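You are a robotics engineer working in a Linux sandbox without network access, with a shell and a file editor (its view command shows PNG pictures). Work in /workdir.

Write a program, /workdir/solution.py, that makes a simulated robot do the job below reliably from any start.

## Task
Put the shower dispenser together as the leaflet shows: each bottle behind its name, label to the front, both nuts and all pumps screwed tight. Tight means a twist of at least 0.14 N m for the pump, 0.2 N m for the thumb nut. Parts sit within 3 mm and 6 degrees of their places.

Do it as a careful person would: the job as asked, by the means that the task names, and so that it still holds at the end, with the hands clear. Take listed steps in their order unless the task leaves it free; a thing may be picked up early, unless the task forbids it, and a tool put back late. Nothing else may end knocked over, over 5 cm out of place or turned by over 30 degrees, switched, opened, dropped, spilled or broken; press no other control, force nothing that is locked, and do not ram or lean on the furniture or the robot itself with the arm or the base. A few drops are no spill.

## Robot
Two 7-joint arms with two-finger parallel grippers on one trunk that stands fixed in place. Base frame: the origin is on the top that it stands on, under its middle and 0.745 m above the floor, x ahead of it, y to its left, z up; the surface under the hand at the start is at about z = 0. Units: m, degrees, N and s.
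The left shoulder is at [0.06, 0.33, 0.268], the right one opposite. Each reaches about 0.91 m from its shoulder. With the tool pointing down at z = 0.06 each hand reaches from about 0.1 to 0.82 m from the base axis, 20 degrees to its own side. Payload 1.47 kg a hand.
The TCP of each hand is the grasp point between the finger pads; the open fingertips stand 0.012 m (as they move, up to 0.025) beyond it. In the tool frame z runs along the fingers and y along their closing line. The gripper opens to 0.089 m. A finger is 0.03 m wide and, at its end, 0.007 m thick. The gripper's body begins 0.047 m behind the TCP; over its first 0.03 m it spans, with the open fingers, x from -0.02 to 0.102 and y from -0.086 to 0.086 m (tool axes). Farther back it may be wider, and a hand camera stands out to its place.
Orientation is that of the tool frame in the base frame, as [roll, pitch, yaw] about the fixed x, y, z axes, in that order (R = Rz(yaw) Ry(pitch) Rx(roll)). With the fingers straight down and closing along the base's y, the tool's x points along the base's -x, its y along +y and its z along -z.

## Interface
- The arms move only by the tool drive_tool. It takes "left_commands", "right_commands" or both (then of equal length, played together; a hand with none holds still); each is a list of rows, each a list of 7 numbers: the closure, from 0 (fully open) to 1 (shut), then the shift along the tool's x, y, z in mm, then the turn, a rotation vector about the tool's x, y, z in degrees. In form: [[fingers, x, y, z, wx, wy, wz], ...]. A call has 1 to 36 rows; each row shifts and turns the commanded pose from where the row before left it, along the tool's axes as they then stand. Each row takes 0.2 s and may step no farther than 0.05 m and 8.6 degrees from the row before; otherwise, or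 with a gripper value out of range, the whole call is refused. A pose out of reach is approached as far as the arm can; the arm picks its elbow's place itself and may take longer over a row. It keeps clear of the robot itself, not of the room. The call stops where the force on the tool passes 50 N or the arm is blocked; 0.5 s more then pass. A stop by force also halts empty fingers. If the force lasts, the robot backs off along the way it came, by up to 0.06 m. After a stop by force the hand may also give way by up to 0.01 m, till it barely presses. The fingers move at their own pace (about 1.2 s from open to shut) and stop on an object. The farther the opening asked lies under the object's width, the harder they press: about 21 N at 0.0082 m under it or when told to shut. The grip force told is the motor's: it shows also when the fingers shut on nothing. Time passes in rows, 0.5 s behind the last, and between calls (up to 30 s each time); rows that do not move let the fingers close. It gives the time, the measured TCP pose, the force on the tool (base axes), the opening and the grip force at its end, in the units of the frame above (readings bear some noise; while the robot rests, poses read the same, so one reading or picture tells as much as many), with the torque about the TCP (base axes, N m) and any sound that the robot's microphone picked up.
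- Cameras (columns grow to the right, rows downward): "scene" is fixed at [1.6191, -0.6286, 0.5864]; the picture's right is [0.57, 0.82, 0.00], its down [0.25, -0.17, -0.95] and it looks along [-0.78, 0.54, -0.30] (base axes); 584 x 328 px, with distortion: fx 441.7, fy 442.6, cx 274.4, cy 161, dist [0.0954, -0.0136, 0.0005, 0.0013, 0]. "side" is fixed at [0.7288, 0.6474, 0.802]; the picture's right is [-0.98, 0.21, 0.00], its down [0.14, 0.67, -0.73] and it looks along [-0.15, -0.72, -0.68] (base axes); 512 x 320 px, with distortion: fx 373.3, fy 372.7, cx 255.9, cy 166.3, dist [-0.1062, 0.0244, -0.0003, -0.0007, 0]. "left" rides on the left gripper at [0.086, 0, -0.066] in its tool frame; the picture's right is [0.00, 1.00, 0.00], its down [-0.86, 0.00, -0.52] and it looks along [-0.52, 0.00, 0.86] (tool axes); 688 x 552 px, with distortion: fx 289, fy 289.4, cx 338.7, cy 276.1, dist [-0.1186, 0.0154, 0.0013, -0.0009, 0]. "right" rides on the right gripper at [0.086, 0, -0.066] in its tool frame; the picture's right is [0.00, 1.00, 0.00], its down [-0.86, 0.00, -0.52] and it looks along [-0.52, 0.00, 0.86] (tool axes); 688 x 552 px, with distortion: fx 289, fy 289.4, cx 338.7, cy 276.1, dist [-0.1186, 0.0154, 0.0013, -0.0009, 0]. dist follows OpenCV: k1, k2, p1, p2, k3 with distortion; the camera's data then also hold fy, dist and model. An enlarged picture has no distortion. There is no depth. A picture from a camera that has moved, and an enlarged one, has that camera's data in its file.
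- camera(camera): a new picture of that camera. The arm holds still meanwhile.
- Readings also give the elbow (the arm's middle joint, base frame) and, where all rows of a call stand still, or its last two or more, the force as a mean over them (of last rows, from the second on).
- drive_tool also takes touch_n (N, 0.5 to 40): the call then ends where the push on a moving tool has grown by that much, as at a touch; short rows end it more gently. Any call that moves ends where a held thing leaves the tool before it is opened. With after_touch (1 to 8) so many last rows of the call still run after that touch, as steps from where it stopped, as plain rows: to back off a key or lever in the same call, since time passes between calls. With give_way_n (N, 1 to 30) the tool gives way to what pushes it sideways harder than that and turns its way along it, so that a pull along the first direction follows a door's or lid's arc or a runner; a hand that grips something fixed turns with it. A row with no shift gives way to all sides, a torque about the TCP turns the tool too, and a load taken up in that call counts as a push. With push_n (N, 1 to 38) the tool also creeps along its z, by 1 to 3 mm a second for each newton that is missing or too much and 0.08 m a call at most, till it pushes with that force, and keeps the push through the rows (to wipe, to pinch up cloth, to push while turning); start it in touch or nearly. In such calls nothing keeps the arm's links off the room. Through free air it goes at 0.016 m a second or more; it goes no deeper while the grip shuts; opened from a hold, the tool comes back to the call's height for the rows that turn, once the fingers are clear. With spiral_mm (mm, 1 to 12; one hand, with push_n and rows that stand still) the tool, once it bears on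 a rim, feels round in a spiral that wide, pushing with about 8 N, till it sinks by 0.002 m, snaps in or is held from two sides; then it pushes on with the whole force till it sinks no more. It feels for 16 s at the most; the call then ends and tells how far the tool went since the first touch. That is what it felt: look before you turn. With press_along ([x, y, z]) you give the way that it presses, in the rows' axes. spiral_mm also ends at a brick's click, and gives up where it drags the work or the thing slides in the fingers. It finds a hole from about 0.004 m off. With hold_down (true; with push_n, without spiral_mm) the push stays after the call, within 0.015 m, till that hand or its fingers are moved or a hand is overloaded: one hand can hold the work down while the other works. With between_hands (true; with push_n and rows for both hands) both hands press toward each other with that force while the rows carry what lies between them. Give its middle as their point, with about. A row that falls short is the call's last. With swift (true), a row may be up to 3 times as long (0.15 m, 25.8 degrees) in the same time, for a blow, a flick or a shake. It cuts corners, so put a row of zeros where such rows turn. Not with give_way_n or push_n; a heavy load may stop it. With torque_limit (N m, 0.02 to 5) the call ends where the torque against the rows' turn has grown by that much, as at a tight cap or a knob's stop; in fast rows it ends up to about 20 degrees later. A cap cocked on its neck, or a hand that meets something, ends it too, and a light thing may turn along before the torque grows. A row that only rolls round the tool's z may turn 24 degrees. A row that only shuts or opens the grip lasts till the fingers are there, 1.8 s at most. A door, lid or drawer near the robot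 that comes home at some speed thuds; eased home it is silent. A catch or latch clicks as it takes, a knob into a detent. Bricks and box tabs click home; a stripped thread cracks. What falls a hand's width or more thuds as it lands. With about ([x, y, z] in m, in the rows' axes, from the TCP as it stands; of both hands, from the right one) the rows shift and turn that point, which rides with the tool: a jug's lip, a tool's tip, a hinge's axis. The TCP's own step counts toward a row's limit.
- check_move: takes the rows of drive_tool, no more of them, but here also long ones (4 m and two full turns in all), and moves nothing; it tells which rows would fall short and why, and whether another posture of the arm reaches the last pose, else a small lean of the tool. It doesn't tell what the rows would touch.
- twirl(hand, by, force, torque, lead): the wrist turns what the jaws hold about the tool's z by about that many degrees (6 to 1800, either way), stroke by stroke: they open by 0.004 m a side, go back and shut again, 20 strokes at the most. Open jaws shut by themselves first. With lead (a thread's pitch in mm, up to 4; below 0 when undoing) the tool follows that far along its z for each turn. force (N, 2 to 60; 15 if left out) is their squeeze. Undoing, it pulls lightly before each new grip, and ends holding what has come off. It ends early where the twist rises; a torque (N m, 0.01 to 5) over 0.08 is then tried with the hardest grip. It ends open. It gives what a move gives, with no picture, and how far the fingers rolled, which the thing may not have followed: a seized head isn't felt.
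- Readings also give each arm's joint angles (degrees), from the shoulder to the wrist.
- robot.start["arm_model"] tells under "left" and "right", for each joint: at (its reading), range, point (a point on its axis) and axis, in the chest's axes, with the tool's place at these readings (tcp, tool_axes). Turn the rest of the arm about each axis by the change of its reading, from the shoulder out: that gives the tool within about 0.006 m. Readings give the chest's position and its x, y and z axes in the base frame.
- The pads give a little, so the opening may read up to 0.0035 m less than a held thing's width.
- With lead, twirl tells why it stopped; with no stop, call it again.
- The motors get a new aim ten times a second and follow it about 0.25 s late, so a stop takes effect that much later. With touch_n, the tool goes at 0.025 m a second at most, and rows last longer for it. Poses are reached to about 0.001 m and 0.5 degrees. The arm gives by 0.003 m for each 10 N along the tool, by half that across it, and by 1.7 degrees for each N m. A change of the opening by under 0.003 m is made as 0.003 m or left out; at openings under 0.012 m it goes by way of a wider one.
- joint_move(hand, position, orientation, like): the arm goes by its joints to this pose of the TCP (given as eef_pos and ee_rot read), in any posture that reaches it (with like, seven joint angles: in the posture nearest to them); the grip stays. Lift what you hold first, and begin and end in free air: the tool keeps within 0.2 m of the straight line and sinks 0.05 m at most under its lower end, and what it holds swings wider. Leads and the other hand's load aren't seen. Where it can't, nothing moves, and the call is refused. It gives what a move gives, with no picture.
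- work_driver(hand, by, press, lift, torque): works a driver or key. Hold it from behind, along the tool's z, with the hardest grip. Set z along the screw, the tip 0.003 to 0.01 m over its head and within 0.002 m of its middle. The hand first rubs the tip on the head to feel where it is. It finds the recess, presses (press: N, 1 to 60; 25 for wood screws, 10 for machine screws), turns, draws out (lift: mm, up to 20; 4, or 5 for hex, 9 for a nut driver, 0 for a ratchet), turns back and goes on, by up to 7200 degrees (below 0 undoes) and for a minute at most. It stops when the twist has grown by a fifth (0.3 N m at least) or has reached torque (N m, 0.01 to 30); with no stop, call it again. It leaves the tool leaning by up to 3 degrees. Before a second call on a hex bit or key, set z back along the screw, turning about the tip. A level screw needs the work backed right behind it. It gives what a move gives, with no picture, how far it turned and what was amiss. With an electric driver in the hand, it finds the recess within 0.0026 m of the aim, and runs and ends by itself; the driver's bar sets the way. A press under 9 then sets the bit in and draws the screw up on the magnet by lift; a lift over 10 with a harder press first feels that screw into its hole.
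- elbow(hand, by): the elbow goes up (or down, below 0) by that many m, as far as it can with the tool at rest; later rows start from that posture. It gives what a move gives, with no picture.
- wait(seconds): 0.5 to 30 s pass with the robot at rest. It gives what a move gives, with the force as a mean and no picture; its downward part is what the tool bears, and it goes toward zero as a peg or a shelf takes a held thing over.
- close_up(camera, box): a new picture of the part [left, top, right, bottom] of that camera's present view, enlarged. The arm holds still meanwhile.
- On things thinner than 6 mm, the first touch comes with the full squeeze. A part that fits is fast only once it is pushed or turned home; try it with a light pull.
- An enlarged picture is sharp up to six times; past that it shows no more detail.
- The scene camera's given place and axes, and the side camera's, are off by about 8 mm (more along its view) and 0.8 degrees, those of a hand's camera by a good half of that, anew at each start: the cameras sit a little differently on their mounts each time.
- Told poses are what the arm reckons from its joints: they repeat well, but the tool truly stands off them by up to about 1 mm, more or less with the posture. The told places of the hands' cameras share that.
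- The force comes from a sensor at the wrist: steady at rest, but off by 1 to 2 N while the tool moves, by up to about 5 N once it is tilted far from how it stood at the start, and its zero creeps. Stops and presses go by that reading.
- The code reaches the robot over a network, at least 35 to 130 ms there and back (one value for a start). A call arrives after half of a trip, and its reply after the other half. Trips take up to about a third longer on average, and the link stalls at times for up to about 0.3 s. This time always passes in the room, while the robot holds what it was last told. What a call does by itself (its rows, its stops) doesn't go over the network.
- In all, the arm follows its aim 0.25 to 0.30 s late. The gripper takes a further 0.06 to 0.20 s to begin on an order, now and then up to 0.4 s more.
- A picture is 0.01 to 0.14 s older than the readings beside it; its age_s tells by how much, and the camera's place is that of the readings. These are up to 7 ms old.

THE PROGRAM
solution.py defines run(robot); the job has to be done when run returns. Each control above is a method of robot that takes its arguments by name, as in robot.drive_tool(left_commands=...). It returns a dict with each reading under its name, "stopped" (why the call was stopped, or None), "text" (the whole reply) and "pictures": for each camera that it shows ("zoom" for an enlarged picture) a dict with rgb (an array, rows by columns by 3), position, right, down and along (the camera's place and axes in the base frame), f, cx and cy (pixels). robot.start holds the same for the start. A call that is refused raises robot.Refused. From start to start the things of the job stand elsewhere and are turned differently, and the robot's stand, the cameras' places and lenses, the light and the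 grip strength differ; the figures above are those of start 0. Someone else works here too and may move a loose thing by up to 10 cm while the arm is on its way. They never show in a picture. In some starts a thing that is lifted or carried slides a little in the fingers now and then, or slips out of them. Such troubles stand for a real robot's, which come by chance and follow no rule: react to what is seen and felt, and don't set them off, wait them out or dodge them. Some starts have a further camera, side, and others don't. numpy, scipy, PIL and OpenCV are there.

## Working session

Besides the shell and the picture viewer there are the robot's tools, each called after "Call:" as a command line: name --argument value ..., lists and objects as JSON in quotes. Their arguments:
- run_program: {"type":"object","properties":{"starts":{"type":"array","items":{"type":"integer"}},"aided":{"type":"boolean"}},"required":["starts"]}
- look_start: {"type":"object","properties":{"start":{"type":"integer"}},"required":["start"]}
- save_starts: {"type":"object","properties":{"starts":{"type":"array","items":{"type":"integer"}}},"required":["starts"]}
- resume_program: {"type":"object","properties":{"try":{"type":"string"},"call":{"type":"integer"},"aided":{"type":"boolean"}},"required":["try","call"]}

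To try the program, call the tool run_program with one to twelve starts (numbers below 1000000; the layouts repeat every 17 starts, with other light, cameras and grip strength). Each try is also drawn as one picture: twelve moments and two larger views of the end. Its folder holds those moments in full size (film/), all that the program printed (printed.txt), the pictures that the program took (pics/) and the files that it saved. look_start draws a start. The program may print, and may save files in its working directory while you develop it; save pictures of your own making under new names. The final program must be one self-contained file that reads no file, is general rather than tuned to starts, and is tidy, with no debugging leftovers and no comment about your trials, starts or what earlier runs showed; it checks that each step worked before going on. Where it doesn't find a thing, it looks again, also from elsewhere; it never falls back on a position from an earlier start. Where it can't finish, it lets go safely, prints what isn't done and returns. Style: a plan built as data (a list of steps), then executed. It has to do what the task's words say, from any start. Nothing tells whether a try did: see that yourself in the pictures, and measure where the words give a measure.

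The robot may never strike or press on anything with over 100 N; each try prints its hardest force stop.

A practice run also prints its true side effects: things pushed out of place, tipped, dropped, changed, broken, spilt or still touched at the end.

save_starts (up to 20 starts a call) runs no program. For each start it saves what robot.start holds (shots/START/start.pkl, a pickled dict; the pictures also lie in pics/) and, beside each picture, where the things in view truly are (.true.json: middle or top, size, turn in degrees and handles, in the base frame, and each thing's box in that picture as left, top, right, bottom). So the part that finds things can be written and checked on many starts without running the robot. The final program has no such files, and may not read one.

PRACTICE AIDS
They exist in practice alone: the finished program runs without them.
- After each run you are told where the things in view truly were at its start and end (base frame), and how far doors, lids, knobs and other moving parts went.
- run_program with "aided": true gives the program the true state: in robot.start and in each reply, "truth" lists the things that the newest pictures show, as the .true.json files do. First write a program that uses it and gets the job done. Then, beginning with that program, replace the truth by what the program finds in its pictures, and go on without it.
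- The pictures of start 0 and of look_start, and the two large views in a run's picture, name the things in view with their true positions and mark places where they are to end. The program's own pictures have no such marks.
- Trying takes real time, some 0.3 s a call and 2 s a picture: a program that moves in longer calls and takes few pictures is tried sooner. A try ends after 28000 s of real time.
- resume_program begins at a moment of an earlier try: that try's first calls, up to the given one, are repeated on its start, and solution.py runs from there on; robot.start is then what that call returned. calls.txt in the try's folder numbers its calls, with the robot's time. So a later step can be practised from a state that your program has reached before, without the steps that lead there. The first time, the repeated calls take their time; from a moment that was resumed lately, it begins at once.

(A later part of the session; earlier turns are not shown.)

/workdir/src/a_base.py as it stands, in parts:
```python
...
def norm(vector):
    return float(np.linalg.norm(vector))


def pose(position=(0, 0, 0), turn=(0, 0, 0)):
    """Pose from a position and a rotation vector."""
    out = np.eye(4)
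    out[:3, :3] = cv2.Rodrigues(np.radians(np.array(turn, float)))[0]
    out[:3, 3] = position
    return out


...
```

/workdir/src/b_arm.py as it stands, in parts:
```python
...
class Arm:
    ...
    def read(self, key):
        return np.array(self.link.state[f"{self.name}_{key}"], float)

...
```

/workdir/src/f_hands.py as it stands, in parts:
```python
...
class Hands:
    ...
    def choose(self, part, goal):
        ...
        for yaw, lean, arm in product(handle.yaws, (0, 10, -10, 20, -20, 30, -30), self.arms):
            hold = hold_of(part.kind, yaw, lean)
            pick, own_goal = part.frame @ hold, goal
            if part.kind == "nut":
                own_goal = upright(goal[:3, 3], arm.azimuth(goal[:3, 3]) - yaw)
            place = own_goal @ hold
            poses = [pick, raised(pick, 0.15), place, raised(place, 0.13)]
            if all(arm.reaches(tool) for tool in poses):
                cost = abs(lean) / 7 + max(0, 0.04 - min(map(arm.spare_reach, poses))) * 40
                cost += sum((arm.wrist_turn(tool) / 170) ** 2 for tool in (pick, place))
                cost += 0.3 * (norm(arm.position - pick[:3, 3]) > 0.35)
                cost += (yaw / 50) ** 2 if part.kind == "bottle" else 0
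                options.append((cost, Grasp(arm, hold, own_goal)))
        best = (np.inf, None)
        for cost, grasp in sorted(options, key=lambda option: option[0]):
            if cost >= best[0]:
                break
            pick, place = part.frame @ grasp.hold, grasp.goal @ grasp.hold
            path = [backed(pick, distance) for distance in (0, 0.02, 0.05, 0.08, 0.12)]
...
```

```bash
cd /workdir && python3 - <<'EOF'
s=open('src/f_hands.py').read()
s=s.replace("max(0, 0.04 - min(map(arm.spare_reach, poses))) * 40","max(0, 0.02 - min(map(arm.spare_reach, poses))) * 60")
s=s.replace("cost += 0.3 * (norm(arm.position - pick[:3, 3]) > 0.35)","cost += 4 * max(0, -arm.side * pick[1, 3])")
open('src/f_hands.py','w').write(s)
EOF
cat src/a_base.py src/b_arm.py src/c_space.py dev_truth_bench.py src/f_hands.py src/g_job.py dev_noscrew.py dev_log.py > solution.py && python3 mock.py 15 | grep -v "hover\|done:"
```

```text
=== start 15
      shampoo bottle right yaw 0 lean [0. 0. 0.] wrist 36 14 spare 0.070 0.177
      shower gel bottle right yaw 0 lean [0. 0. 0.] wrist 21 6 spare 0.174 0.188
      hand soap bottle right yaw -30 lean [ 0. 20.  0.] wrist 4 -32 spare 0.055 0.268
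      locking bar left yaw -90 lean [0. 0. 0.] wrist -19 -4 spare 0.165 0.177
      thumb nut 1 left yaw -90 lean [0. 0. 0.] wrist -16 0 spare 0.168 0.054
      thumb nut 2 left yaw -90 lean [0. 0. 0.] wrist 16 0 spare 0.208 0.225
      pump 1 left yaw 180 lean [0. 0. 0.] wrist -2 -100 spare 0.076 0.102
      pump 2 left yaw 180 lean [0. 0. 0.] wrist -18 -100 spare 0.089 0.168
      pump 3 left yaw 180 lean [0. 0. 0.] wrist -32 -101 spare 0.122 0.234
[147] real time 2 cpu 2
sim time 200.79999999999802
```

Call:
run_program --starts '[1,2,3,15,4,5]' --aided true

```text
start 1: the program ran to its end; ended at 237 s after 149 calls; force stops 0; side effects: none; picture: runs/017_start1/film.png
truly, at the start (base frame, m): shampoo bottle middle [0.56, -0.188, 0.075], turned 96.0 degrees; shower gel bottle middle [0.47, -0.13, 0.075], turned 82.0 degrees; hand soap bottle middle [0.65, -0.246, 0.075], turned 94.0 degrees; locking bar middle [0.655, 0.07, 0.024], turned 90.0 degrees; pump middle [0.635, 0.347, 0.091], turned -180.0 degrees; pump middle [0.56, 0.347, 0.091], turned -180.0 degrees; pump middle [0.485, 0.347, 0.091], turned -180.0 degrees; thumb nut middle [0.631, 0.269, 0.017], turned -164.0 degrees; thumb nut middle [0.553, 0.275, 0.017], turned -91.0 degrees; dispenser holder middle [0.515, 0.07, 0.077], turned 90.0 degrees; shower dispenser leaflet middle [0.271, 0.178, 0.133], turned 98.0 degrees; beige work board middle [0.56, 0.07, 0.061], turned 90.0 degrees
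truly, at the end (base frame, m): shampoo bottle middle [0.515, 0.0, 0.087], turned 90.0 degrees; shower gel bottle middle [0.515, 0.07, 0.087], turned 90.0 degrees; hand soap bottle middle [0.514, 0.14, 0.087], turned 90.0 degrees; locking bar middle [0.515, 0.069, 0.129], turned 90.0 degrees; pump middle [0.521, 0.139, 0.116], turned 84.0 degrees; pump middle [0.522, 0.07, 0.116], turned 84.0 degrees; pump middle [0.522, -0.001, 0.116], turned 84.0 degrees; thumb nut middle [0.515, 0.192, 0.146], turned -93.0 degrees; thumb nut middle [0.515, -0.052, 0.146], turned -55.0 degrees; shower dispenser leaflet middle [0.275, 0.18, 0.133], turned 97.0 degrees
[18] done: survey the bench
[20]    hover shampoo bottle [0.56, -0.188, 0.075] 96.0 0 moved 0.0
[26]    held shampoo bottle [-0.  -0.1 -0.3] -0.1 tilt 0
[31]    placed shampoo bottle [0. 0. 0.] 0.0 tilt 0
[31] done: stand the shampoo bottle behind its name
[33]    hover shower gel bottle [0.47, -0.13, 0.075] 82.0 0 moved 0.0
[39]    held shower gel bottle [ 0.8 -0.8  0.2] -0.1 tilt 0
[44]    placed shower gel bottle [0. 0. 0.] 0.0 tilt 0
[44] done: stand the shower gel bottle behind its name
[46]    hover hand soap bottle [0.65, -0.246, 0.075] 94.0 0 moved 0.0
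[52]    held hand soap bottle [ 0.8 -0.8 -0.2] -0.1 tilt 0
[57]    placed hand soap bottle [1. 0. 0.] 0.0 tilt 0
[57] done: stand the hand soap bottle behind its name
[58] lay the bar over the necks: the right hand did not arrive: out of reach
[60]    hover locking bar [0.655, 0.07, 0.024] 90.0 0 moved 0.0
[66]    held locking bar [ 0.1 -1.7  0.1] -0.2 tilt 0
[71]    placed locking bar [ 0. -1.  0.] 0.0 tilt 0
[71] done: lay the bar over the necks
[73]    hover thumb nut 1 [0.553, 0.275, 0.017] -91.0 0 moved 0.0
[79]    held thumb nut 1 [-2.8  0.4 -0.3] 0.1 tilt 0
[84]    placed thumb nut 1 [0.  0.  0.5] 0.0 tilt 0
[84] done: fit thumb nut 1
[86]    hover thumb nut 2 [0.631, 0.269, 0.017] -164.0 0 moved 0.0
[92]    held thumb nut 2 [-1.2 -0.9  0.4] -1.0 tilt 0
[98]    placed thumb nut 2 [-0.   0.   0.5] -1.1 tilt 0
[98] done: fit thumb nut 2
[100]    hover pump 1 [0.485, 0.347, 0.091] 180.0 0 moved 0.0
[106]    held pump 1 [-1.   1.5  0.7] 0.0 tilt 1
[114]    placed pump 1 [-0.6 -0.3 -0.2] -0.0 tilt 0
[114] done: fit pump 1
[116]    hover pump 2 [0.56, 0.347, 0.091] 180.0 0 moved 0.0
[122]    held pump 2 [-2.3  1.1  0.3] -0.1 tilt 0
[129]    placed pump 2 [-0.7  0.7 -0.2] -0.0 tilt 0
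[129] done: fit pump 2
[131]    hover pump 3 [0.635, 0.347, 0.091] 180.0 0 moved 0.0
[137]    held pump 3 [-1.8  1.5  1. ] -0.2 tilt 0
[144]    placed pump 3 [-1.6 -0.4 -0.2] -0.0 tilt 0
[144] done: fit pump 3
[149] done: look the work over and clear the hands
[149] real time 276 cpu 3

start 2: the program ran to its end; ended at 227 s after 147 calls; force stops 0; side effects: none; picture: runs/017_start2/film.png
truly, at the start (base frame, m): shampoo bottle middle [0.576, -0.176, 0.075], turned 31.0 degrees; shower gel bottle middle [0.47, -0.13, 0.075], turned 82.0 degrees; hand soap bottle middle [0.666, -0.239, 0.075], turned -76.0 degrees; locking bar middle [0.655, 0.07, 0.024], turned 90.0 degrees; pump middle [0.635, 0.347, 0.091], turned -180.0 degrees; pump middle [0.56, 0.347, 0.091], turned -180.0 degrees; pump middle [0.485, 0.347, 0.091], turned -180.0 degrees; thumb nut middle [0.65, 0.26, 0.017], turned 90.0 degrees; thumb nut middle [0.578, 0.267, 0.017], turned 37.0 degrees; shower dispenser leaflet middle [0.233, 0.099, 0.133], turned 89.0 degrees; dispenser holder middle [0.515, 0.07, 0.077], turned 90.0 degrees; beige work board middle [0.56, 0.07, 0.061], turned 90.0 degrees
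truly, at the end (base frame, m): shampoo bottle middle [0.516, 0.0, 0.087], turned 90.0 degrees; shower gel bottle middle [0.515, 0.07, 0.087], turned 90.0 degrees; hand soap bottle middle [0.516, 0.14, 0.087], turned 90.0 degrees; locking bar middle [0.515, 0.069, 0.129], turned 90.0 degrees; pump middle [0.523, 0.139, 0.116], turned 84.0 degrees; pump middle [0.522, 0.069, 0.116], turned 84.0 degrees; pump middle [0.523, -0.001, 0.116], turned 84.0 degrees; thumb nut middle [0.515, 0.192, 0.146], turned 118.0 degrees; thumb nut middle [0.515, -0.052, 0.146], turned 80.0 degrees
[18] done: survey the bench
[20]    hover shampoo bottle [0.576, -0.176, 0.075] 31.0 0 moved 0.0
[26]    held shampoo bottle [-0.2 -0.2  0.2] 0.2 tilt 0
[31]    placed shampoo bottle [0. 1. 0.] 0.0 tilt 0
[31] done: stand the shampoo bottle behind its name
[33]    hover shower gel bottle [0.47, -0.13, 0.075] 82.0 0 moved 0.0
[39]    held shower gel bottle [ 0.2 -0.  -0.6] 0.2 tilt 0
[44]    placed shower gel bottle [0. 0. 0.] 0.0 tilt 0
[44] done: stand the shower gel bottle behind its name
[46]    hover hand soap bottle [0.666, -0.239, 0.075] -76.0 0 moved 0.0
[52]    held hand soap bottle [-0.1 -0.7  0.5] -0.7 tilt 0
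[57]    placed hand soap bottle [1. 0. 0.] 0.0 tilt 0
[57] done: stand the hand soap bottle behind its name
[60]    hover locking bar [0.655, 0.07, 0.024] 90.0 0 moved 0.0
[66]    held locking bar [-0.1 -0.2 -3. ] -0.0 tilt 0
[71]    placed locking bar [ 1. -1.  0.] 0.0 tilt 0
[71] done: lay the bar over the necks
[73]    hover thumb nut 1 [0.578, 0.267, 0.017] 37.0 0 moved 0.0
[79]    held thumb nut 1 [-0.   0.3  0.4] 0.0 tilt 0
[84]    placed thumb nut 1 [ 0.  -0.   0.5] 0.0 tilt 0
[84] done: fit thumb nut 1
[86]    hover thumb nut 2 [0.65, 0.26, 0.017] 90.0 0 moved 0.0
[92]    held thumb nut 2 [ 0.  -0.3 -0.1] -0.1 tilt 1
[97]    placed thumb nut 2 [ 0.  -0.   0.5] -0.1 tilt 0
[97] done: fit thumb nut 2
[99]    hover pump 1 [0.485, 0.347, 0.091] -180.0 0 moved 0.0
[105]    held pump 1 [ 0.3 -0.3 -0. ] 0.2 tilt 0
[112]    placed pump 1 [ 0.4 -0.2 -0.2] -0.0 tilt 0
[112] done: fit pump 1
[114]    hover pump 2 [0.56, 0.347, 0.091] -180.0 0 moved 0.0
[120]    held pump 2 [-0.6  0.8  4.7] 0.1 tilt 1
[127]    placed pump 2 [-0.6 -0.3 -0.2] -0.0 tilt 0
[127] done: fit pump 2
[129]    hover pump 3 [0.635, 0.347, 0.091] -180.0 0 moved 0.0
[135]    held pump 3 [0.8 0.7 0.1] -0.1 tilt 0
[142]    placed pump 3 [ 0.4 -0.2 -0.2] -0.0 tilt 0
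[142] done: fit pump 3
[147] done: look the work over and clear the hands
[147] real time 252 cpu 3

start 3: the program ran to its end; ended at 235 s after 149 calls; force stops 0; side effects: none; picture: runs/017_start3/film.png
truly, at the start (base frame, m): shampoo bottle middle [0.56, -0.288, 0.075], turned 96.0 degrees; shower gel bottle middle [0.483, -0.245, 0.075], turned -31.0 degrees; hand soap bottle middle [0.637, -0.327, 0.075], turned -9.0 degrees; locking bar middle [0.655, -0.03, 0.024], turned 90.0 degrees; pump middle [0.635, 0.247, 0.091], turned -180.0 degrees; pump middle [0.56, 0.247, 0.091], turned -180.0 degrees; pump middle [0.485, 0.247, 0.091], turned -180.0 degrees; thumb nut middle [0.618, 0.149, 0.017], turned -155.0 degrees; thumb nut middle [0.57, 0.16, 0.017], turned 90.0 degrees; shower dispenser leaflet middle [0.22, -0.016, 0.133], turned 84.0 degrees; dispenser holder middle [0.515, -0.03, 0.077], turned 90.0 degrees
truly, at the end (base frame, m): shampoo bottle middle [0.514, -0.099, 0.087], turned 90.0 degrees; shower gel bottle middle [0.515, -0.03, 0.087], turned 90.0 degrees; hand soap bottle middle [0.516, 0.041, 0.087], turned 90.0 degrees; locking bar middle [0.515, -0.03, 0.129], turned 90.0 degrees; pump middle [0.523, 0.04, 0.116], turned 84.0 degrees; pump middle [0.523, -0.03, 0.116], turned 84.0 degrees; pump middle [0.521, -0.1, 0.116], turned 84.0 degrees; thumb nut middle [0.515, 0.092, 0.146], turned -132.0 degrees; thumb nut middle [0.515, -0.152, 0.146], turned -158.0 degrees
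[18] done: survey the bench
[20]    hover shampoo bottle [0.56, -0.288, 0.075] 96.0 0 moved 0.0
[26]    held shampoo bottle [-0.2 -0.1 -0.4] 0.1 tilt 1
[31]    placed shampoo bottle [ 0. -1.  0.] 0.0 tilt 0
[31] done: stand the shampoo bottle behind its name
[33]    hover shower gel bottle [0.483, -0.245, 0.075] -31.0 0 moved 0.0
[39]    held shower gel bottle [-0.2  0.5 -0. ] 0.2 tilt 0
[44]    placed shower gel bottle [0. 0. 0.] 0.0 tilt 0
[44] done: stand the shower gel bottle behind its name
[46]    hover hand soap bottle [0.637, -0.327, 0.075] -9.0 0 moved 0.0
[52]    held hand soap bottle [ 0.1  0.7 -0.2] 0.1 tilt 0
[57]    placed hand soap bottle [ 0. -0.  0.] 0.0 tilt 0
[57] done: stand the hand soap bottle behind its name
[59]    hover locking bar [0.655, -0.03, 0.024] 90.0 0 moved 0.0
[65]    held locking bar [-0.8 -0.7  0.4] 0.0 tilt 0
[70]    placed locking bar [0. 0. 0.] 0.0 tilt 0
[70] done: lay the bar over the necks
[72]    hover thumb nut 1 [0.57, 0.16, 0.017] 90.0 0 moved 0.0
[78]    held thumb nut 1 [ 0.8 -1.5 -0.1] 0.6 tilt 1
[84]    placed thumb nut 1 [0.  0.  0.5] 0.6 tilt 0
[84] done: fit thumb nut 1
[87]    hover thumb nut 2 [0.618, 0.149, 0.017] -155.0 0 moved 0.0
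[93]    held thumb nut 2 [-0.9 -0.1  0.7] 0.8 tilt 0
[99]    placed thumb nut 2 [0.  0.  0.5] 0.6 tilt 0
[99] done: fit thumb nut 2
[101]    hover pump 1 [0.485, 0.247, 0.091] 180.0 0 moved 0.0
[107]    held pump 1 [-1.   0.7 -0.5] 0.1 tilt 0
[114]    placed pump 1 [-1.7  0.6 -0.2] -0.0 tilt 0
[114] done: fit pump 1
[116]    hover pump 2 [0.56, 0.247, 0.091] 180.0 0 moved 0.0
[122]    held pump 2 [0.3 0.7 0.4] -0.3 tilt 0
[129]    placed pump 2 [ 0.3  0.8 -0.2] -0.0 tilt 0
[129] done: fit pump 2
[131]    hover pump 3 [0.635, 0.247, 0.091] 180.0 0 moved 0.0
[137]    held pump 3 [-0.1  0.8  0.7] -0.3 tilt 0
[144]    placed pump 3 [ 0.3  0.8 -0.2] -0.0 tilt 0
[144] done: fit pump 3
[149] done: look the work over and clear the hands
[149] real time 265 cpu 3

start 15: the program ran to its end; ended at 243 s after 150 calls; force stops 0; side effects: none; picture: runs/017_start15/film.png
truly, at the start (base frame, m): shampoo bottle middle [0.671, -0.161, 0.075], turned 141.0 degrees; shower gel bottle middle [0.566, -0.184, 0.075], turned 127.0 degrees; hand soap bottle middle [0.775, -0.138, 0.075], turned 139.0 degrees; locking bar middle [0.555, 0.089, 0.024], turned 135.0 degrees; pump middle [0.345, 0.27, 0.091], turned -135.0 degrees; pump middle [0.292, 0.217, 0.091], turned -135.0 degrees; pump middle [0.239, 0.164, 0.091], turned -135.0 degrees; thumb nut middle [0.429, 0.225, 0.017], turned 180.0 degrees; thumb nut middle [0.361, 0.163, 0.017], turned 135.0 degrees; beige work board middle [0.488, 0.021, 0.061], turned 135.0 degrees; dispenser holder middle [0.456, -0.011, 0.077], turned 135.0 degrees; shower dispenser leaflet middle [0.271, -0.186, 0.076], turned 135.0 degrees
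truly, at the end (base frame, m): shampoo bottle middle [0.506, -0.06, 0.087], turned 135.0 degrees; shower gel bottle middle [0.456, -0.011, 0.087], turned 135.0 degrees; hand soap bottle middle [0.407, 0.038, 0.087], turned 135.0 degrees; locking bar middle [0.456, -0.011, 0.129], turned 135.0 degrees; pump middle [0.412, 0.042, 0.116], turned 129.0 degrees; pump middle [0.461, -0.007, 0.116], turned 129.0 degrees; pump middle [0.512, -0.055, 0.116], turned 129.0 degrees; thumb nut middle [0.37, 0.075, 0.146], turned 140.0 degrees; thumb nut middle [0.542, -0.097, 0.146], turned 138.0 degrees; shower dispenser leaflet middle [0.271, -0.186, 0.076], turned 135.0 degrees
[18] done: survey the bench
[20]    hover shampoo bottle [0.671, -0.161, 0.075] 141.0 0 moved 0.0
[26]    held shampoo bottle [-0.5 -0.4 -0.2] -0.4 tilt 0
[31]    placed shampoo bottle [-0.  -0.7  0. ] 0.0 tilt 0
[31] done: stand the shampoo bottle behind its name
[33]    hover shower gel bottle [0.566, -0.184, 0.075] 127.0 0 moved 0.0
[39]    held shower gel bottle [0.2 0.2 0.5] 0.0 tilt 0
[44]    placed shower gel bottle [-0.  0.  0.] 0.0 tilt 0
[44] done: stand the shower gel bottle behind its name
[46]    hover hand soap bottle [0.775, -0.138, 0.075] 139.0 0 moved 0.0
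[52]    held hand soap bottle [ 0.2 -0.9  0. ] 0.0 tilt 0
[57]    placed hand soap bottle [-0.  -0.7  0. ] 0.0 tilt 0
[57] done: stand the hand soap bottle behind its name
[60]    hover locking bar [0.555, 0.089, 0.024] 135.0 0 moved 0.0
[66]    held locking bar [-0.2 -1.6 -0.8] -0.0 tilt 0
[72]    placed locking bar [-0.  0.  0.] 0.0 tilt 0
[72] done: lay the bar over the necks
[74]    hover thumb nut 1 [0.361, 0.163, 0.017] 135.0 0 moved 0.0
[80]    held thumb nut 1 [-0.9 -0.  -0.9] -0.5 tilt 0
[86]    placed thumb nut 1 [0.  0.4 0.5] -0.5 tilt 0
[86] done: fit thumb nut 1
[88]    hover thumb nut 2 [0.429, 0.225, 0.017] 180.0 0 moved 0.0
[94]    held thumb nut 2 [-0.8 -0.6  0.4] -0.8 tilt 0
[100]    placed thumb nut 2 [-0.  -0.4  0.5] -0.6 tilt 0
[100] done: fit thumb nut 2
[102]    hover pump 1 [0.239, 0.164, 0.091] -135.0 0 moved 0.0
[108]    held pump 1 [-0.5 -0.1  0.1] -0.1 tilt 0
[115]    placed pump 1 [ 0.8  0.2 -0.2] -0.0 tilt 0
[115] done: fit pump 1
[117]    hover pump 2 [0.292, 0.217, 0.091] -135.0 0 moved 0.0
[123]    held pump 2 [-0.3  0.4 -0.1] 0.0 tilt 0
[130]    placed pump 2 [-1.3 -0.  -0.2] -0.0 tilt 0
[130] done: fit pump 2
[132]    hover pump 3 [0.345, 0.27, 0.091] -135.0 0 moved 0.0
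[138]    held pump 3 [-0.5 -1.  -0.2] -0.3 tilt 0
[145]    placed pump 3 [-1.2 -0.7 -0.2] -0.0 tilt 0
[145] done: fit pump 3
[150] done: look the work over and clear the hands
[150] real time 283 cpu 4

start 4: the program ran to its end; ended at 222 s after 129 calls; force stops 0; side effects: none; picture: runs/017_start4/film.png
truly, at the start (base frame, m): shampoo bottle middle [0.56, -0.288, 0.075], turned 96.0 degrees; shower gel bottle middle [0.47, -0.23, 0.075], turned 82.0 degrees; hand soap bottle middle [0.65, -0.346, 0.075], turned 94.0 degrees; locking bar middle [0.655, -0.03, 0.024], turned 90.0 degrees; pump middle [0.635, 0.247, 0.091], turned -180.0 degrees; pump middle [0.56, 0.247, 0.091], turned -180.0 degrees; pump middle [0.485, 0.247, 0.091], turned -180.0 degrees; thumb nut middle [0.662, 0.148, 0.017], turned -32.0 degrees; thumb nut middle [0.57, 0.16, 0.017], turned 90.0 degrees; shower dispenser leaflet middle [0.223, 0.019, 0.133], turned 86.0 degrees; dispenser holder middle [0.515, -0.03, 0.077], turned 90.0 degrees; beige work board middle [0.56, -0.03, 0.061], turned 90.0 degrees
truly, at the end (base frame, m): shampoo bottle middle [0.514, -0.1, 0.087], turned 90.0 degrees; shower gel bottle middle [0.515, -0.029, 0.087], turned 90.0 degrees; hand soap bottle middle [0.515, 0.04, 0.087], turned 90.0 degrees; locking bar middle [0.515, -0.03, 0.129], turned 90.0 degrees; pump middle [0.635, 0.247, 0.091], turned -180.0 degrees; pump middle [0.603, -0.15, 0.023], turned 123.0 degrees; pump middle [0.519, -0.105, 0.116], turned 44.0 degrees; thumb nut middle [0.514, 0.092, 0.146], turned -27.0 degrees; thumb nut middle [0.515, -0.152, 0.146], turned -159.0 degrees; dispenser holder middle [0.514, -0.03, 0.077], turned 90.0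 degrees; beige work board middle [0.56, -0.03, 0.061], turned 90.0 degrees; shower dispenser leaflet middle [0.223, 0.019, 0.133], turned 86.0 degrees
el bottle [1. 1. 0.] 0.0 tilt 0
[44] done: stand the shower gel bottle behind its name
[46]    hover hand soap bottle [0.65, -0.346, 0.075] 94.0 0 moved 0.0
[52]    held hand soap bottle [-0.   0.4  0.4] 0.0 tilt 0
[57]    placed hand soap bottle [ 1. -0.  0.] 0.0 tilt 0
[57] done: stand the hand soap bottle behind its name
[59]    hover locking bar [0.655, -0.03, 0.024] 90.0 0 moved 0.0
[65]    held locking bar [ 0.1  0.  -0.4] 0.1 tilt 0
[70]    placed locking bar [0. 0. 0.] 0.0 tilt 0
[70] done: lay the bar over the necks
[72]    hover thumb nut 1 [0.57, 0.16, 0.017] 90.0 0 moved 0.0
[78]    held thumb nut 1 [ 0.1 -0.2  0.1] -0.3 tilt 0
[83]    placed thumb nut 1 [0.  0.  0.5] -0.4 tilt 0
[83] done: fit thumb nut 1
[86]    hover thumb nut 2 [0.662, 0.148, 0.017] -32.0 0 moved 0.0
[92]    held thumb nut 2 [ 0.8  0.3 -0.4] 0.7 tilt 1
[98]    placed thumb nut 2 [ 0.5 -0.9  0.5] 0.6 tilt 0
[98] done: fit thumb nut 2
[100]    hover pump 1 [0.485, 0.247, 0.091] -180.0 0 moved 0.0
[106]    held pump 1 [-0.7 -0.   5. ] 0.2 tilt 1
[111] fit pump 1: pump 1 does not go on its neck
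[116]    hover pump 1 [0.56, 0.247, 0.091] -180.0 0 moved 75.0
[118]    hover pump 1 [0.56, 0.247, 0.091] -180.0 0 moved 0.0
[124]    held pump 1 [1.5 1.8 1.7] -0.1 tilt 3
[127] fit pump 1: the left hand did not arrive: out of reach
[129] Traceback (most recent call last):
  File "solution.py", line 760, in run
    action(job, *arguments)
    ~~~~~~^^^^^^^^^^^^^^^^^
  File "solution.py", line 669, in fit_pump
    short = self.hands.lower(grasp, 0.011, 0.002, 2)
  File "solution.py", line 591, in lower
    arm.move(raised(place, start), speed=0.08)
    ~~~~~~~~^^^^^^^^^^^^^^^^^^^^^^^^^^^^^^^^^^
  File "solution.py", line 240, in move
    raise Setback(f"the {self.name} hand did not arrive: {stopped or 'out of reach'}")
<run_path>.Setback: the left hand did not arrive: out of reach

During handling of the above exception, another exception occurred:

Traceback (most recent call last):
  File "solution.py", line 808, in run
    _run(robot)
    ~~~~^^^^^^^
  File "solution.py", line 765, in run
    job.recover()
    ~~~~~~~~~~~^^
  File "solution.py", line 739, in recover
    arm.move(raised(arm.aim, 0.26 - arm.position[2]))
    ~~~~~~~~^^^^^^^^^^^^^^^^^^^^^^^^^^^^^^^^^^^^^^^^^
  File "solution.py", line 240, in move
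    raise Setback(f"the {self.name} hand did not arrive: {stopped or 'out of reach'}")
<run_path>.Setback: the left hand did not arrive: out of reach

[129] real time 279 cpu 3

start 5: the program ran to its end; ended at 231 s after 148 calls; force stops 0; side effects: none; picture: runs/017_start5/film.png
truly, at the start (base frame, m): shampoo bottle middle [0.574, -0.177, 0.075], turned 158.0 degrees; shower gel bottle middle [0.47, -0.13, 0.075], turned 82.0 degrees; hand soap bottle middle [0.658, -0.232, 0.075], turned 104.0 degrees; locking bar middle [0.655, 0.07, 0.024], turned 90.0 degrees; pump middle [0.635, 0.347, 0.091], turned -180.0 degrees; pump middle [0.56, 0.347, 0.091], turned -180.0 degrees; pump middle [0.485, 0.347, 0.091], turned -180.0 degrees; thumb nut middle [0.65, 0.26, 0.017], turned 90.0 degrees; thumb nut middle [0.57, 0.26, 0.017], turned 90.0 degrees; shower dispenser leaflet middle [0.261, 0.136, 0.133], turned 94.0 degrees; dispenser holder middle [0.515, 0.07, 0.077], turned 90.0 degrees; beige work board middle [0.56, 0.07, 0.061], turned 90.0 degrees
truly, at the end (base frame, m): shampoo bottle middle [0.516, 0.001, 0.087], turned 90.0 degrees; shower gel bottle middle [0.515, 0.07, 0.087], turned 90.0 degrees; hand soap bottle middle [0.516, 0.139, 0.087], turned 90.0 degrees; locking bar middle [0.515, 0.07, 0.129], turned 90.0 degrees; pump middle [0.523, 0.139, 0.116], turned 84.0 degrees; pump middle [0.522, 0.069, 0.116], turned 84.0 degrees; pump middle [0.523, 0.0, 0.116], turned 84.0 degrees; thumb nut middle [0.515, 0.192, 0.146], turned 118.0 degrees; thumb nut middle [0.515, -0.052, 0.146], turned 140.0 degrees
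[18] done: survey the bench
[20]    hover shampoo bottle [0.574, -0.177, 0.075] 158.0 0 moved 0.0
[26]    held shampoo bottle [ 0.3 -0.7  0. ] -0.2 tilt 0
[31]    placed shampoo bottle [0. 0. 0.] 0.0 tilt 0
[31] done: stand the shampoo bottle behind its name
[33]    hover shower gel bottle [0.47, -0.13, 0.075] 82.0 0 moved 0.0
[39]    held shower gel bottle [-0.8 -0.2  0.2] -0.1 tilt 0
[44]    placed shower gel bottle [-1.  0.  0.] 0.0 tilt 0
[44] done: stand the shower gel bottle behind its name
[46]    hover hand soap bottle [0.658, -0.232, 0.075] 104.0 0 moved 0.0
[52]    held hand soap bottle [-0.3 -0.3  0.6] -0.3 tilt 0
[57]    placed hand soap bottle [1. 0. 0.] 0.0 tilt 0
[57] done: stand the hand soap bottle behind its name
[60]    hover locking bar [0.655, 0.07, 0.024] 90.0 0 moved 0.0
[66]    held locking bar [ 0.6 -0.2  0.1] 0.0 tilt 0
[71]    placed locking bar [0. 0. 0.] 0.0 tilt 0
[71] done: lay the bar over the necks
[73]    hover thumb nut 1 [0.57, 0.26, 0.017] 90.0 0 moved 0.0
[79]    held thumb nut 1 [-0.9  0.2 -0. ] 0.2 tilt 0
[85]    placed thumb nut 1 [0.  0.  0.5] 0.0 tilt 0
[85] done: fit thumb nut 1
[87]    hover thumb nut 2 [0.65, 0.26, 0.017] 90.0 0 moved 0.0
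[93]    held thumb nut 2 [ 0.2  0.3 -0.2] -0.0 tilt 0
[98]    placed thumb nut 2 [ 0.  -0.   0.5] -0.1 tilt 0
[98] done: fit thumb nut 2
[100]    hover pump 1 [0.485, 0.347, 0.091] 180.0 0 moved 0.0
[106]    held pump 1 [-0.6  0.2 -0.1] -0.1 tilt 0
[113]    placed pump 1 [ 0.3  0.8 -0.2] -0.0 tilt 0
[113] done: fit pump 1
[115]    hover pump 2 [0.56, 0.347, 0.091] 180.0 0 moved 0.0
[121]    held pump 2 [-0.3 -0.1 -0.6] 0.1 tilt 0
[128]    placed pump 2 [-0.6 -0.3 -0.2] -0.0 tilt 0
[128] done: fit pump 2
[130]    hover pump 3 [0.635, 0.347, 0.091] 180.0 0 moved 0.0
[136]    held pump 3 [ 0.5 -1.5  0.5] 0.1 tilt 1
[143]    placed pump 3 [ 0.4 -0.2 -0.2] -0.0 tilt 0
[143] done: fit pump 3
[148] done: look the work over and clear the hands
[148] real time 261 cpu 3
```

```bash
cd /workdir && cat > lg.sh <<'EOF'
#!/bin/bash
# lg.sh rundir from to
awk -v a=$2 -v b=$3 '{ if ($1 ~ /^[0-9]+$/) n=$1; if (n>=a && n<=b) print }' runs/$1/log.txt | sed 's/; the commanded pose[^|]*//; s/the force on the tool changed by as much as was asked/TOUCH/; s/ hand)/)/' | cut -c1-${4:-330}
EOF
chmod +x lg.sh; ./lg.sh 017_start4 99 130; echo; ./lg.sh 017_start2 59 71;  ./lg.sh 017_start2 113 127; ./lg.sh 017_start1 57 59
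```

```text
99 161 l drive 9 {'swift': 1.0} [0.485, 0.2399, 0.2229] [-180.0, 0.3, 89.8] F [-0.2, 0.0, 0.1] M [0.0, -0.03, 0.01] op 0.048 0.1 j [-7, 19, 3, 100] 
100 camera left hover pump 1
   hover pump 1 [0.485, 0.247, 0.091] -180.0 0 moved 0.0
101 162 l drive 2  [0.4844, 0.2393, 0.1829] [180.0, 0.2, 90.2] F [-0.2, 0.1, -0.1] M [0.0, -0.03, 0.02] op 0.048 0.1 j [-7, 19, 2, 101] 
102 164 l drive 8 {'touch_n': 5.0} [0.4852, 0.2394, 0.1482] [179.9, 0.2, 90.2] F [-0.1, 0.1, -0.1] M [-0.01, -0.02, 0.02] op 0.048 0.0 j [-7, 19, 1, 102] 
103 165 l drive 1  [0.4852, 0.2394, 0.1482] [179.9, 0.2, 90.2] F [-0.2, 0.0, 0.1] M [0.01, -0.02, 0.01] op 0.0328 28.1 j [-7, 19, 1, 102] 
104 168 l drive 10  [0.4846, 0.2392, 0.2632] [179.9, -0.2, 90.2] F [-0.1, 0.0, -0.3] M [0.0, -0.02, 0.01] op 0.0328 27.7 j [-7, 18, 3, 100] 
105 172 l drive 15  [0.514, -0.1005, 0.2982] [-179.9, 0.0, -6.0] F [0.1, 0.0, -0.2] M [-0.01, 0.02, 0.02] op 0.0328 27.5 j [23, 36, -21, 48] 
106 camera left held pump 1
   held pump 1 [-0.7 -0.   5. ] 0.2 tilt 1
107 173 l drive 2  [0.515, -0.1005, 0.2803] [-179.9, 0.0, -5.9] F [-0.1, -0.1, -0.3] M [0.02, -0.02, 0.02] op 0.0328 27.7 j [22, 36, -21, 48] 
108 174 l drive 5 {'touch_n': 2.0} [0.5149, -0.1001, 0.2637] [179.8, 0.5, -5.9] F [-0.2, 0.2, -0.3] M [-0.03, -0.03, 0.03] op 0.0328 28.2 j [21, 36, -20, 48] 
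109 176 l drive 8  [0.5152, -0.1011, 0.1798] [179.8, -0.1, -5.9] F [0.1, 0.5, -0.4] M [-0.06, 0.02, 0.01] op 0.0328 27.7 j [19, 34, -22, 50] 
110 178 l drive 6 {'touch_n': 3.0} [0.5155, -0.101, 0.1749] [179.8, -0.1, -5.9] F [-0.2, 0.0, 0.5] M [0.01, -0.04, 0.02] op 0.0328 28.0 j [18, 36, -23, 50] stopped in row 4 (left): TOUCH
111 195 l drive 3 {'push_n': 4.0, 'spiral_mm': 2.0, 'press_along': [-0.0, -0.0, 1.0]} [0.5148, -0.1, 0.1749] [179.9, 0.2, -6.4] F [0.7, -0.2, 2.9] M [0.05, 0.02, 0.01] op 0.0328 27.9 j [19, 34, -22, 49] the left tool went since the first touch: [-0.0009, 0.0011, 0.0001]
fit pump 1: pump 1 does not go on its neck
112 196 l drive 1  [0.5144, -0.0995, 0.1725] [180.0, 0.2, -6.5] F [-0.2, -0.1, -0.4] M [0.02, -0.03, 0.01] op 0.0476 0.0 j [19, 34, -22, 49] 
113 198 l drive 5  [0.5142, -0.0991, 0.2603] [179.9, 0.2, -6.0] F [-0.2, 0.2, -0.3] M [-0.02, -0.04, 0.01] op 0.0476 0.1 j [22, 34, -19, 47] 
114 200 l drive 8 {'swift': 1.0} [0.4813, 0.2397, 0.2224] [179.9, 0.0, 90.6] F [0.0, -0.1, -0.1] M [0.01, -0.01, 0.01] op 0.0476 0.1 j [-5, 16, 2, 101] 
115 camera left hover pump 1
116 camera scene hover pump 1
   hover pump 1 [0.56, 0.247, 0.091] -180.0 0 moved 75.0
117 202 l drive 4 {'swift': 1.0} [0.5604, 0.2395, 0.2234] [-179.9, 0.0, 90.1] F [-0.2, 0.1, -0.2] M [-0.01, -0.02, 0.01] op 0.0476 0.0 j [-5, 16, -2, 102] 
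118 camera left hover pump 1
   hover pump 1 [0.56, 0.247, 0.091] -180.0 0 moved 0.0
119 203 l drive 4  [0.5604, 0.2384, 0.1833] [-179.9, 0.0, 90.1] F [-0.2, 0.2, -0.2] M [-0.03, -0.04, 0.01] op 0.0476 0.1 j [-5, 16, -3, 103] 
120 206 l drive 9 {'touch_n': 5.0} [0.5603, 0.239, 0.1479] [-179.9, 0.0, 90.1] F [-0.1, 0.5, 0.3] M [-0.07, -0.03, 0.02] op 0.0476 0.0 j [-4, 15, -4, 103] 
121 207 l drive 1  [0.56, 0.239, 0.1486] [-179.9, 0.0, 90.1] F [0.0, 0.2, 0.1] M [-0.03, 0.0, 0.01] op 0.0328 28.0 j [-4, 15, -4, 103] 
122 210 l drive 10  [0.56, 0.2392, 0.2635] [-179.9, 0.0, 90.1] F [-0.3, 0.0, -0.4] M [0.0, -0.05, 0.01] op 0.0328 28.2 j [-4, 15, -2, 102] 
123 214 l drive 18  [0.5162, -0.0971, 0.2999] [-179.1, -0.2, -5.8] F [0.7, 4.8, 1.7] M [0.56, -0.13, 0.03] op 0.0328 27.9 j [24, 36, -21, 47] 
124 camera left held pump 1
   held pump 1 [1.5 1.8 1.7] -0.1 tilt 3
125 215 l drive 2  [0.5114, -0.104, 0.2831] [179.5, 0.3, -6.2] F [1.0, 2.0, -0.6] M [0.21, -0.1, 0.04] op 0.0328 28.1 j [22, 36, -20, 48] 
126 217 l drive 5 {'touch_n': 2.0} [0.512, -0.1022, 0.2674] [179.8, 0.1, -5.8] F [0.1, 0.4, -0.3] M [0.02, -0.08, 0.01] op 0.0328 27.8 j [21, 36, -20, 48] 
127 219 l drive 8  [0.5182, -0.1064, 0.2077] [178.8, -2.0, -5.6] F [2.2, 3.0, 29.0] M [-0.09, -0.2, -0.02] op 0.0324 28.0 j [18, 37, -22, 50] 
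fit pump 1: the left hand did not arrive: out of reach
128 221 l drive 1  [0.518, -0.1066, 0.2081] [178.8, -2.0, -5.7] F [-0.2, 0.1, -0.1] M [-0.02, -0.03, 0.01] op 0.0472 0.1 j [19, 36, -22, 50] 
129 222 l drive 4  [0.5148, -0.1043, 0.2351] [179.9, -0.1, -5.7] F [-0.3, 0.0, -0.1] M [0.01, -0.04, 0.01] op 0.0472 0.1 j [20, 36, -21, 49] 
Traceback (most recent call last):
  File "solution.py", line 760, in run
    action(job, *arguments)
    ~~~~~~^^^^^^^^^^^^^^^^^
  File "solution.py", line 669, in fit_pump
    short = self.hands.lower(grasp, 0.011, 0.002, 2)
  File "solution.py", line 591, in lower
    arm.move(raised(place, start), speed=0.08)
    ~~~~~~~~^^^^^^^^^^^^^^^^^^^^^^^^^^^^^^^^^^
  File "solution.py", line 240, in move
    raise Setback(f"the {self.name} hand did not arrive: {stopped or 'out of reach'}")
<run_path>.Setback: the left hand did not arrive: out of reach

During handling of the above exception, another exception occurred:

Traceback (most recent call last):
  File "solution.py", line 808, in run
    _run(robot)
    ~~~~^^^^^^^
  File "solution.py", line 765, in run
    job.recover()
    ~~~~~~~~~~~^^
  File "solution.py", line 739, in recover
    arm.move(raised(arm.aim, 0.26 - arm.position[2]))
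    ~~~~~~~~^^^^^^^^^^^^^^^^^^^^^^^^^^^^^^^^^^^^^^^^^
  File "solution.py", line 240, in move
    raise Setback(f"the {self.name} hand did not arrive: {stopped or 'out of reach'}")
<run_path>.Setback: the left hand did not arrive: out of reach

real time 279 cpu 3

59 100 l drive 13 {'swift': 1.0} [0.6556, 0.0695, 0.1162] [-179.8, 0.1, -89.8] F [-0.1, -0.1, 0.3] M [0.01, -0.02, 0.0] op 0.0621 0.1 j [6, 27, -21, -55] 
60 camera left hover locking bar
   hover locking bar [0.655, 0.07, 0.024] 90.0 0 moved 0.0
61 102 l drive 4  [0.6555, 0.0698, 0.0752] [-179.8, 0.1, -89.8] F [0.1, 0.2, 0.1] M [-0.02, 0.0, 0.0] op 0.0621 0.0 j [6, 26, -22, -54] 
62 104 l drive 9 {'touch_n': 5.0} [0.6555, 0.0699, 0.0402] [179.8, 0.0, -89.7] F [0.3, -0.1, 0.2] M [0.01, 0.04, 0.0] op 0.0621 0.1 j [5, 27, -24, -53] 
63 106 l drive 1  [0.6552, 0.0698, 0.0401] [179.7, 0.0, -90.2] F [0.3, -0.2, 0.1] M [0.03, -0.02, -0.02] op 0.0441 27.5 j [5, 27, -24, -54] 
64 107 l drive 4  [0.6558, 0.0701, 0.0699] [179.7, 0.0, -90.2] F [0.4, 0.0, -1.8] M [0.0, 0.05, -0.02] op 0.0441 27.3 j [5, 28, -23, -54] 
65 110 l drive 12  [0.5153, 0.07, 0.1901] [179.7, 0.0, -90.2] F [0.2, 0.2, -1.6] M [-0.03, 0.02, 0.0] op 0.0441 27.7 j [-3, 36, -10, -54] 
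66 camera left held locking bar
   held locking bar [-0.1 -0.2 -3. ] -0.0 tilt 0
67 111 l drive 2  [0.5156, 0.0701, 0.1804] [179.7, 0.0, -90.2] F [0.5, -0.2, -1.3] M [0.03, 0.08, 0.0] op 0.0441 27.9 j [-3, 35, -10, -53] 
68 115 l drive 13 {'touch_n': 3.0} [0.5153, 0.0694, 0.1492] [179.7, 0.0, -90.2] F [-0.3, 0.0, -1.4] M [0.0, -0.05, 0.0] op 0.0441 27.7 j [-2, 34, -12, -52] stopped in row 13 (left): TOUCH
69 116 l drive 1  [0.5153, 0.0694, 0.1492] [179.7, 0.0, -90.2] F [-0.2, 0.1, 0.3] M [-0.01, -0.04, 0.0] op 0.0557 0.2 j [-2, 34, -12, -52] 
70 117 l drive 4  [0.515, 0.0696, 0.2094] [179.7, 0.0, -90.2] F [0.1, -0.3, 0.0] M [0.04, 0.02, 0.01] op 0.0557 0.0 j [-3, 36, -9, -54] 
71 camera left placed locking bar
   placed locking bar [ 1. -1.  0.] 0.0 tilt 0
done: lay the bar over the necks
113 178 l drive 8 {'swift': 1.0} [0.5588, 0.3402, 0.2233] [-179.6, -0.1, 90.1] F [0.0, 0.1, -0.2] M [-0.01, -0.01, 0.0] op 0.0484 0.1 j [-9, 8, -1, 90] 
114 camera left hover pump 2
   hover pump 2 [0.56, 0.347, 0.091] -180.0 0 moved 0.0
115 180 l drive 4  [0.5591, 0.3392, 0.183] [-179.9, -0.1, 90.2] F [-0.4, -0.3, -0.1] M [0.04, -0.06, 0.0] op 0.0484 0.1 j [-8, 8, -2, 90] 
116 182 l drive 8 {'touch_n': 5.0} [0.5594, 0.3391, 0.148] [-179.9, -0.1, 90.2] F [-0.4, -0.3, 0.4] M [0.03, -0.07, 0.01] op 0.0484 0.0 j [-8, 8, -2, 91] 
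117 183 l drive 1  [0.5594, 0.3391, 0.1483] [-179.9, -0.1, 90.2] F [-0.3, -0.3, 0.2] M [0.03, -0.04, 0.0] op 0.0328 27.5 j [-8, 8, -2, 91] 
118 186 l drive 10  [0.5596, 0.3392, 0.2631] [-179.9, -0.1, 90.2] F [-0.4, -0.1, -0.3] M [0.02, -0.07, -0.01] op 0.0328 27.8 j [-8, 7, -1, 90] 
119 189 l drive 15  [0.5148, 0.0706, 0.2996] [179.9, 0.0, -5.9] F [-0.1, -0.3, -0.2] M [0.04, -0.02, -0.01] op 0.0328 27.8 j [8, 24, -4, 26] 
120 camera left held pump 2
   held pump 2 [-0.6  0.8  4.7] 0.1 tilt 1
121 190 l drive 2  [0.5158, 0.0702, 0.2813] [179.9, 0.0, -5.9] F [-0.1, -0.1, -0.2] M [0.02, -0.01, 0.01] op 0.0328 28.0 j [8, 24, -4, 27] 
122 192 l drive 5 {'touch_n': 2.0} [0.5156, 0.0702, 0.264] [179.9, 0.1, -5.9] F [0.0, -0.3, -0.2] M [0.05, -0.01, 0.0] op 0.0328 27.9 j [8, 24, -4, 27] 
123 194 l drive 8  [0.516, 0.0701, 0.1804] [180.0, -0.3, -5.8] F [0.2, 0.1, -0.3] M [-0.01, 0.02, 0.0] op 0.0328 27.5 j [5, 27, -8, 29] 
124 196 l drive 6 {'touch_n': 3.0} [0.5161, 0.0701, 0.1698] [-180.0, -0.4, -5.8] F [0.0, 0.0, 0.5] M [-0.04, -0.06, 0.0] op 0.0328 27.7 j [5, 27, -8, 30] stopped in row 6 (left): TOUCH
125 197 l drive 1  [0.5161, 0.0701, 0.1698] [-180.0, -0.3, -5.8] F [-0.1, 0.1, 0.3] M [-0.01, -0.02, -0.01] op 0.0444 0.0 j [5, 27, -8, 30] 
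126 198 l drive 4  [0.5156, 0.0701, 0.23] [-179.8, -0.1, -5.9] F [-0.1, -0.1, -0.2] M [0.02, -0.02, 0.0] op 0.0444 0.1 j [5, 27, -6, 28] 
127 camera left placed pump 2
   placed pump 2 [-0.6 -0.3 -0.2] -0.0 tilt 0
done: fit pump 2
57 camera right placed hand soap bottle
   placed hand soap bottle [1. 0. 0.] 0.0 tilt 0
done: stand the hand soap bottle behind its name
58 94 r drive 14 {'swift': 1.0} [0.3266, -0.5002, 0.3575] [-179.7, -0.2, -32.2] F [0.2, -0.2, -0.2] M [0.04, 0.03, 0.0] op 0.0356 0.0 j [19, -34, -21, 24] 
lay the bar over the necks: the right hand did not arrive: out of reach
59 98 l drive 13 {'swift': 1.0} [0.6545, 0.0702, 0.1159] [-179.8, 0.1, -90.1] F [0.2, -0.2, 0.2] M [0.02, 0.03, -0.01] op 0.062 0.0 j [-125, 130, 40, -86] 
```

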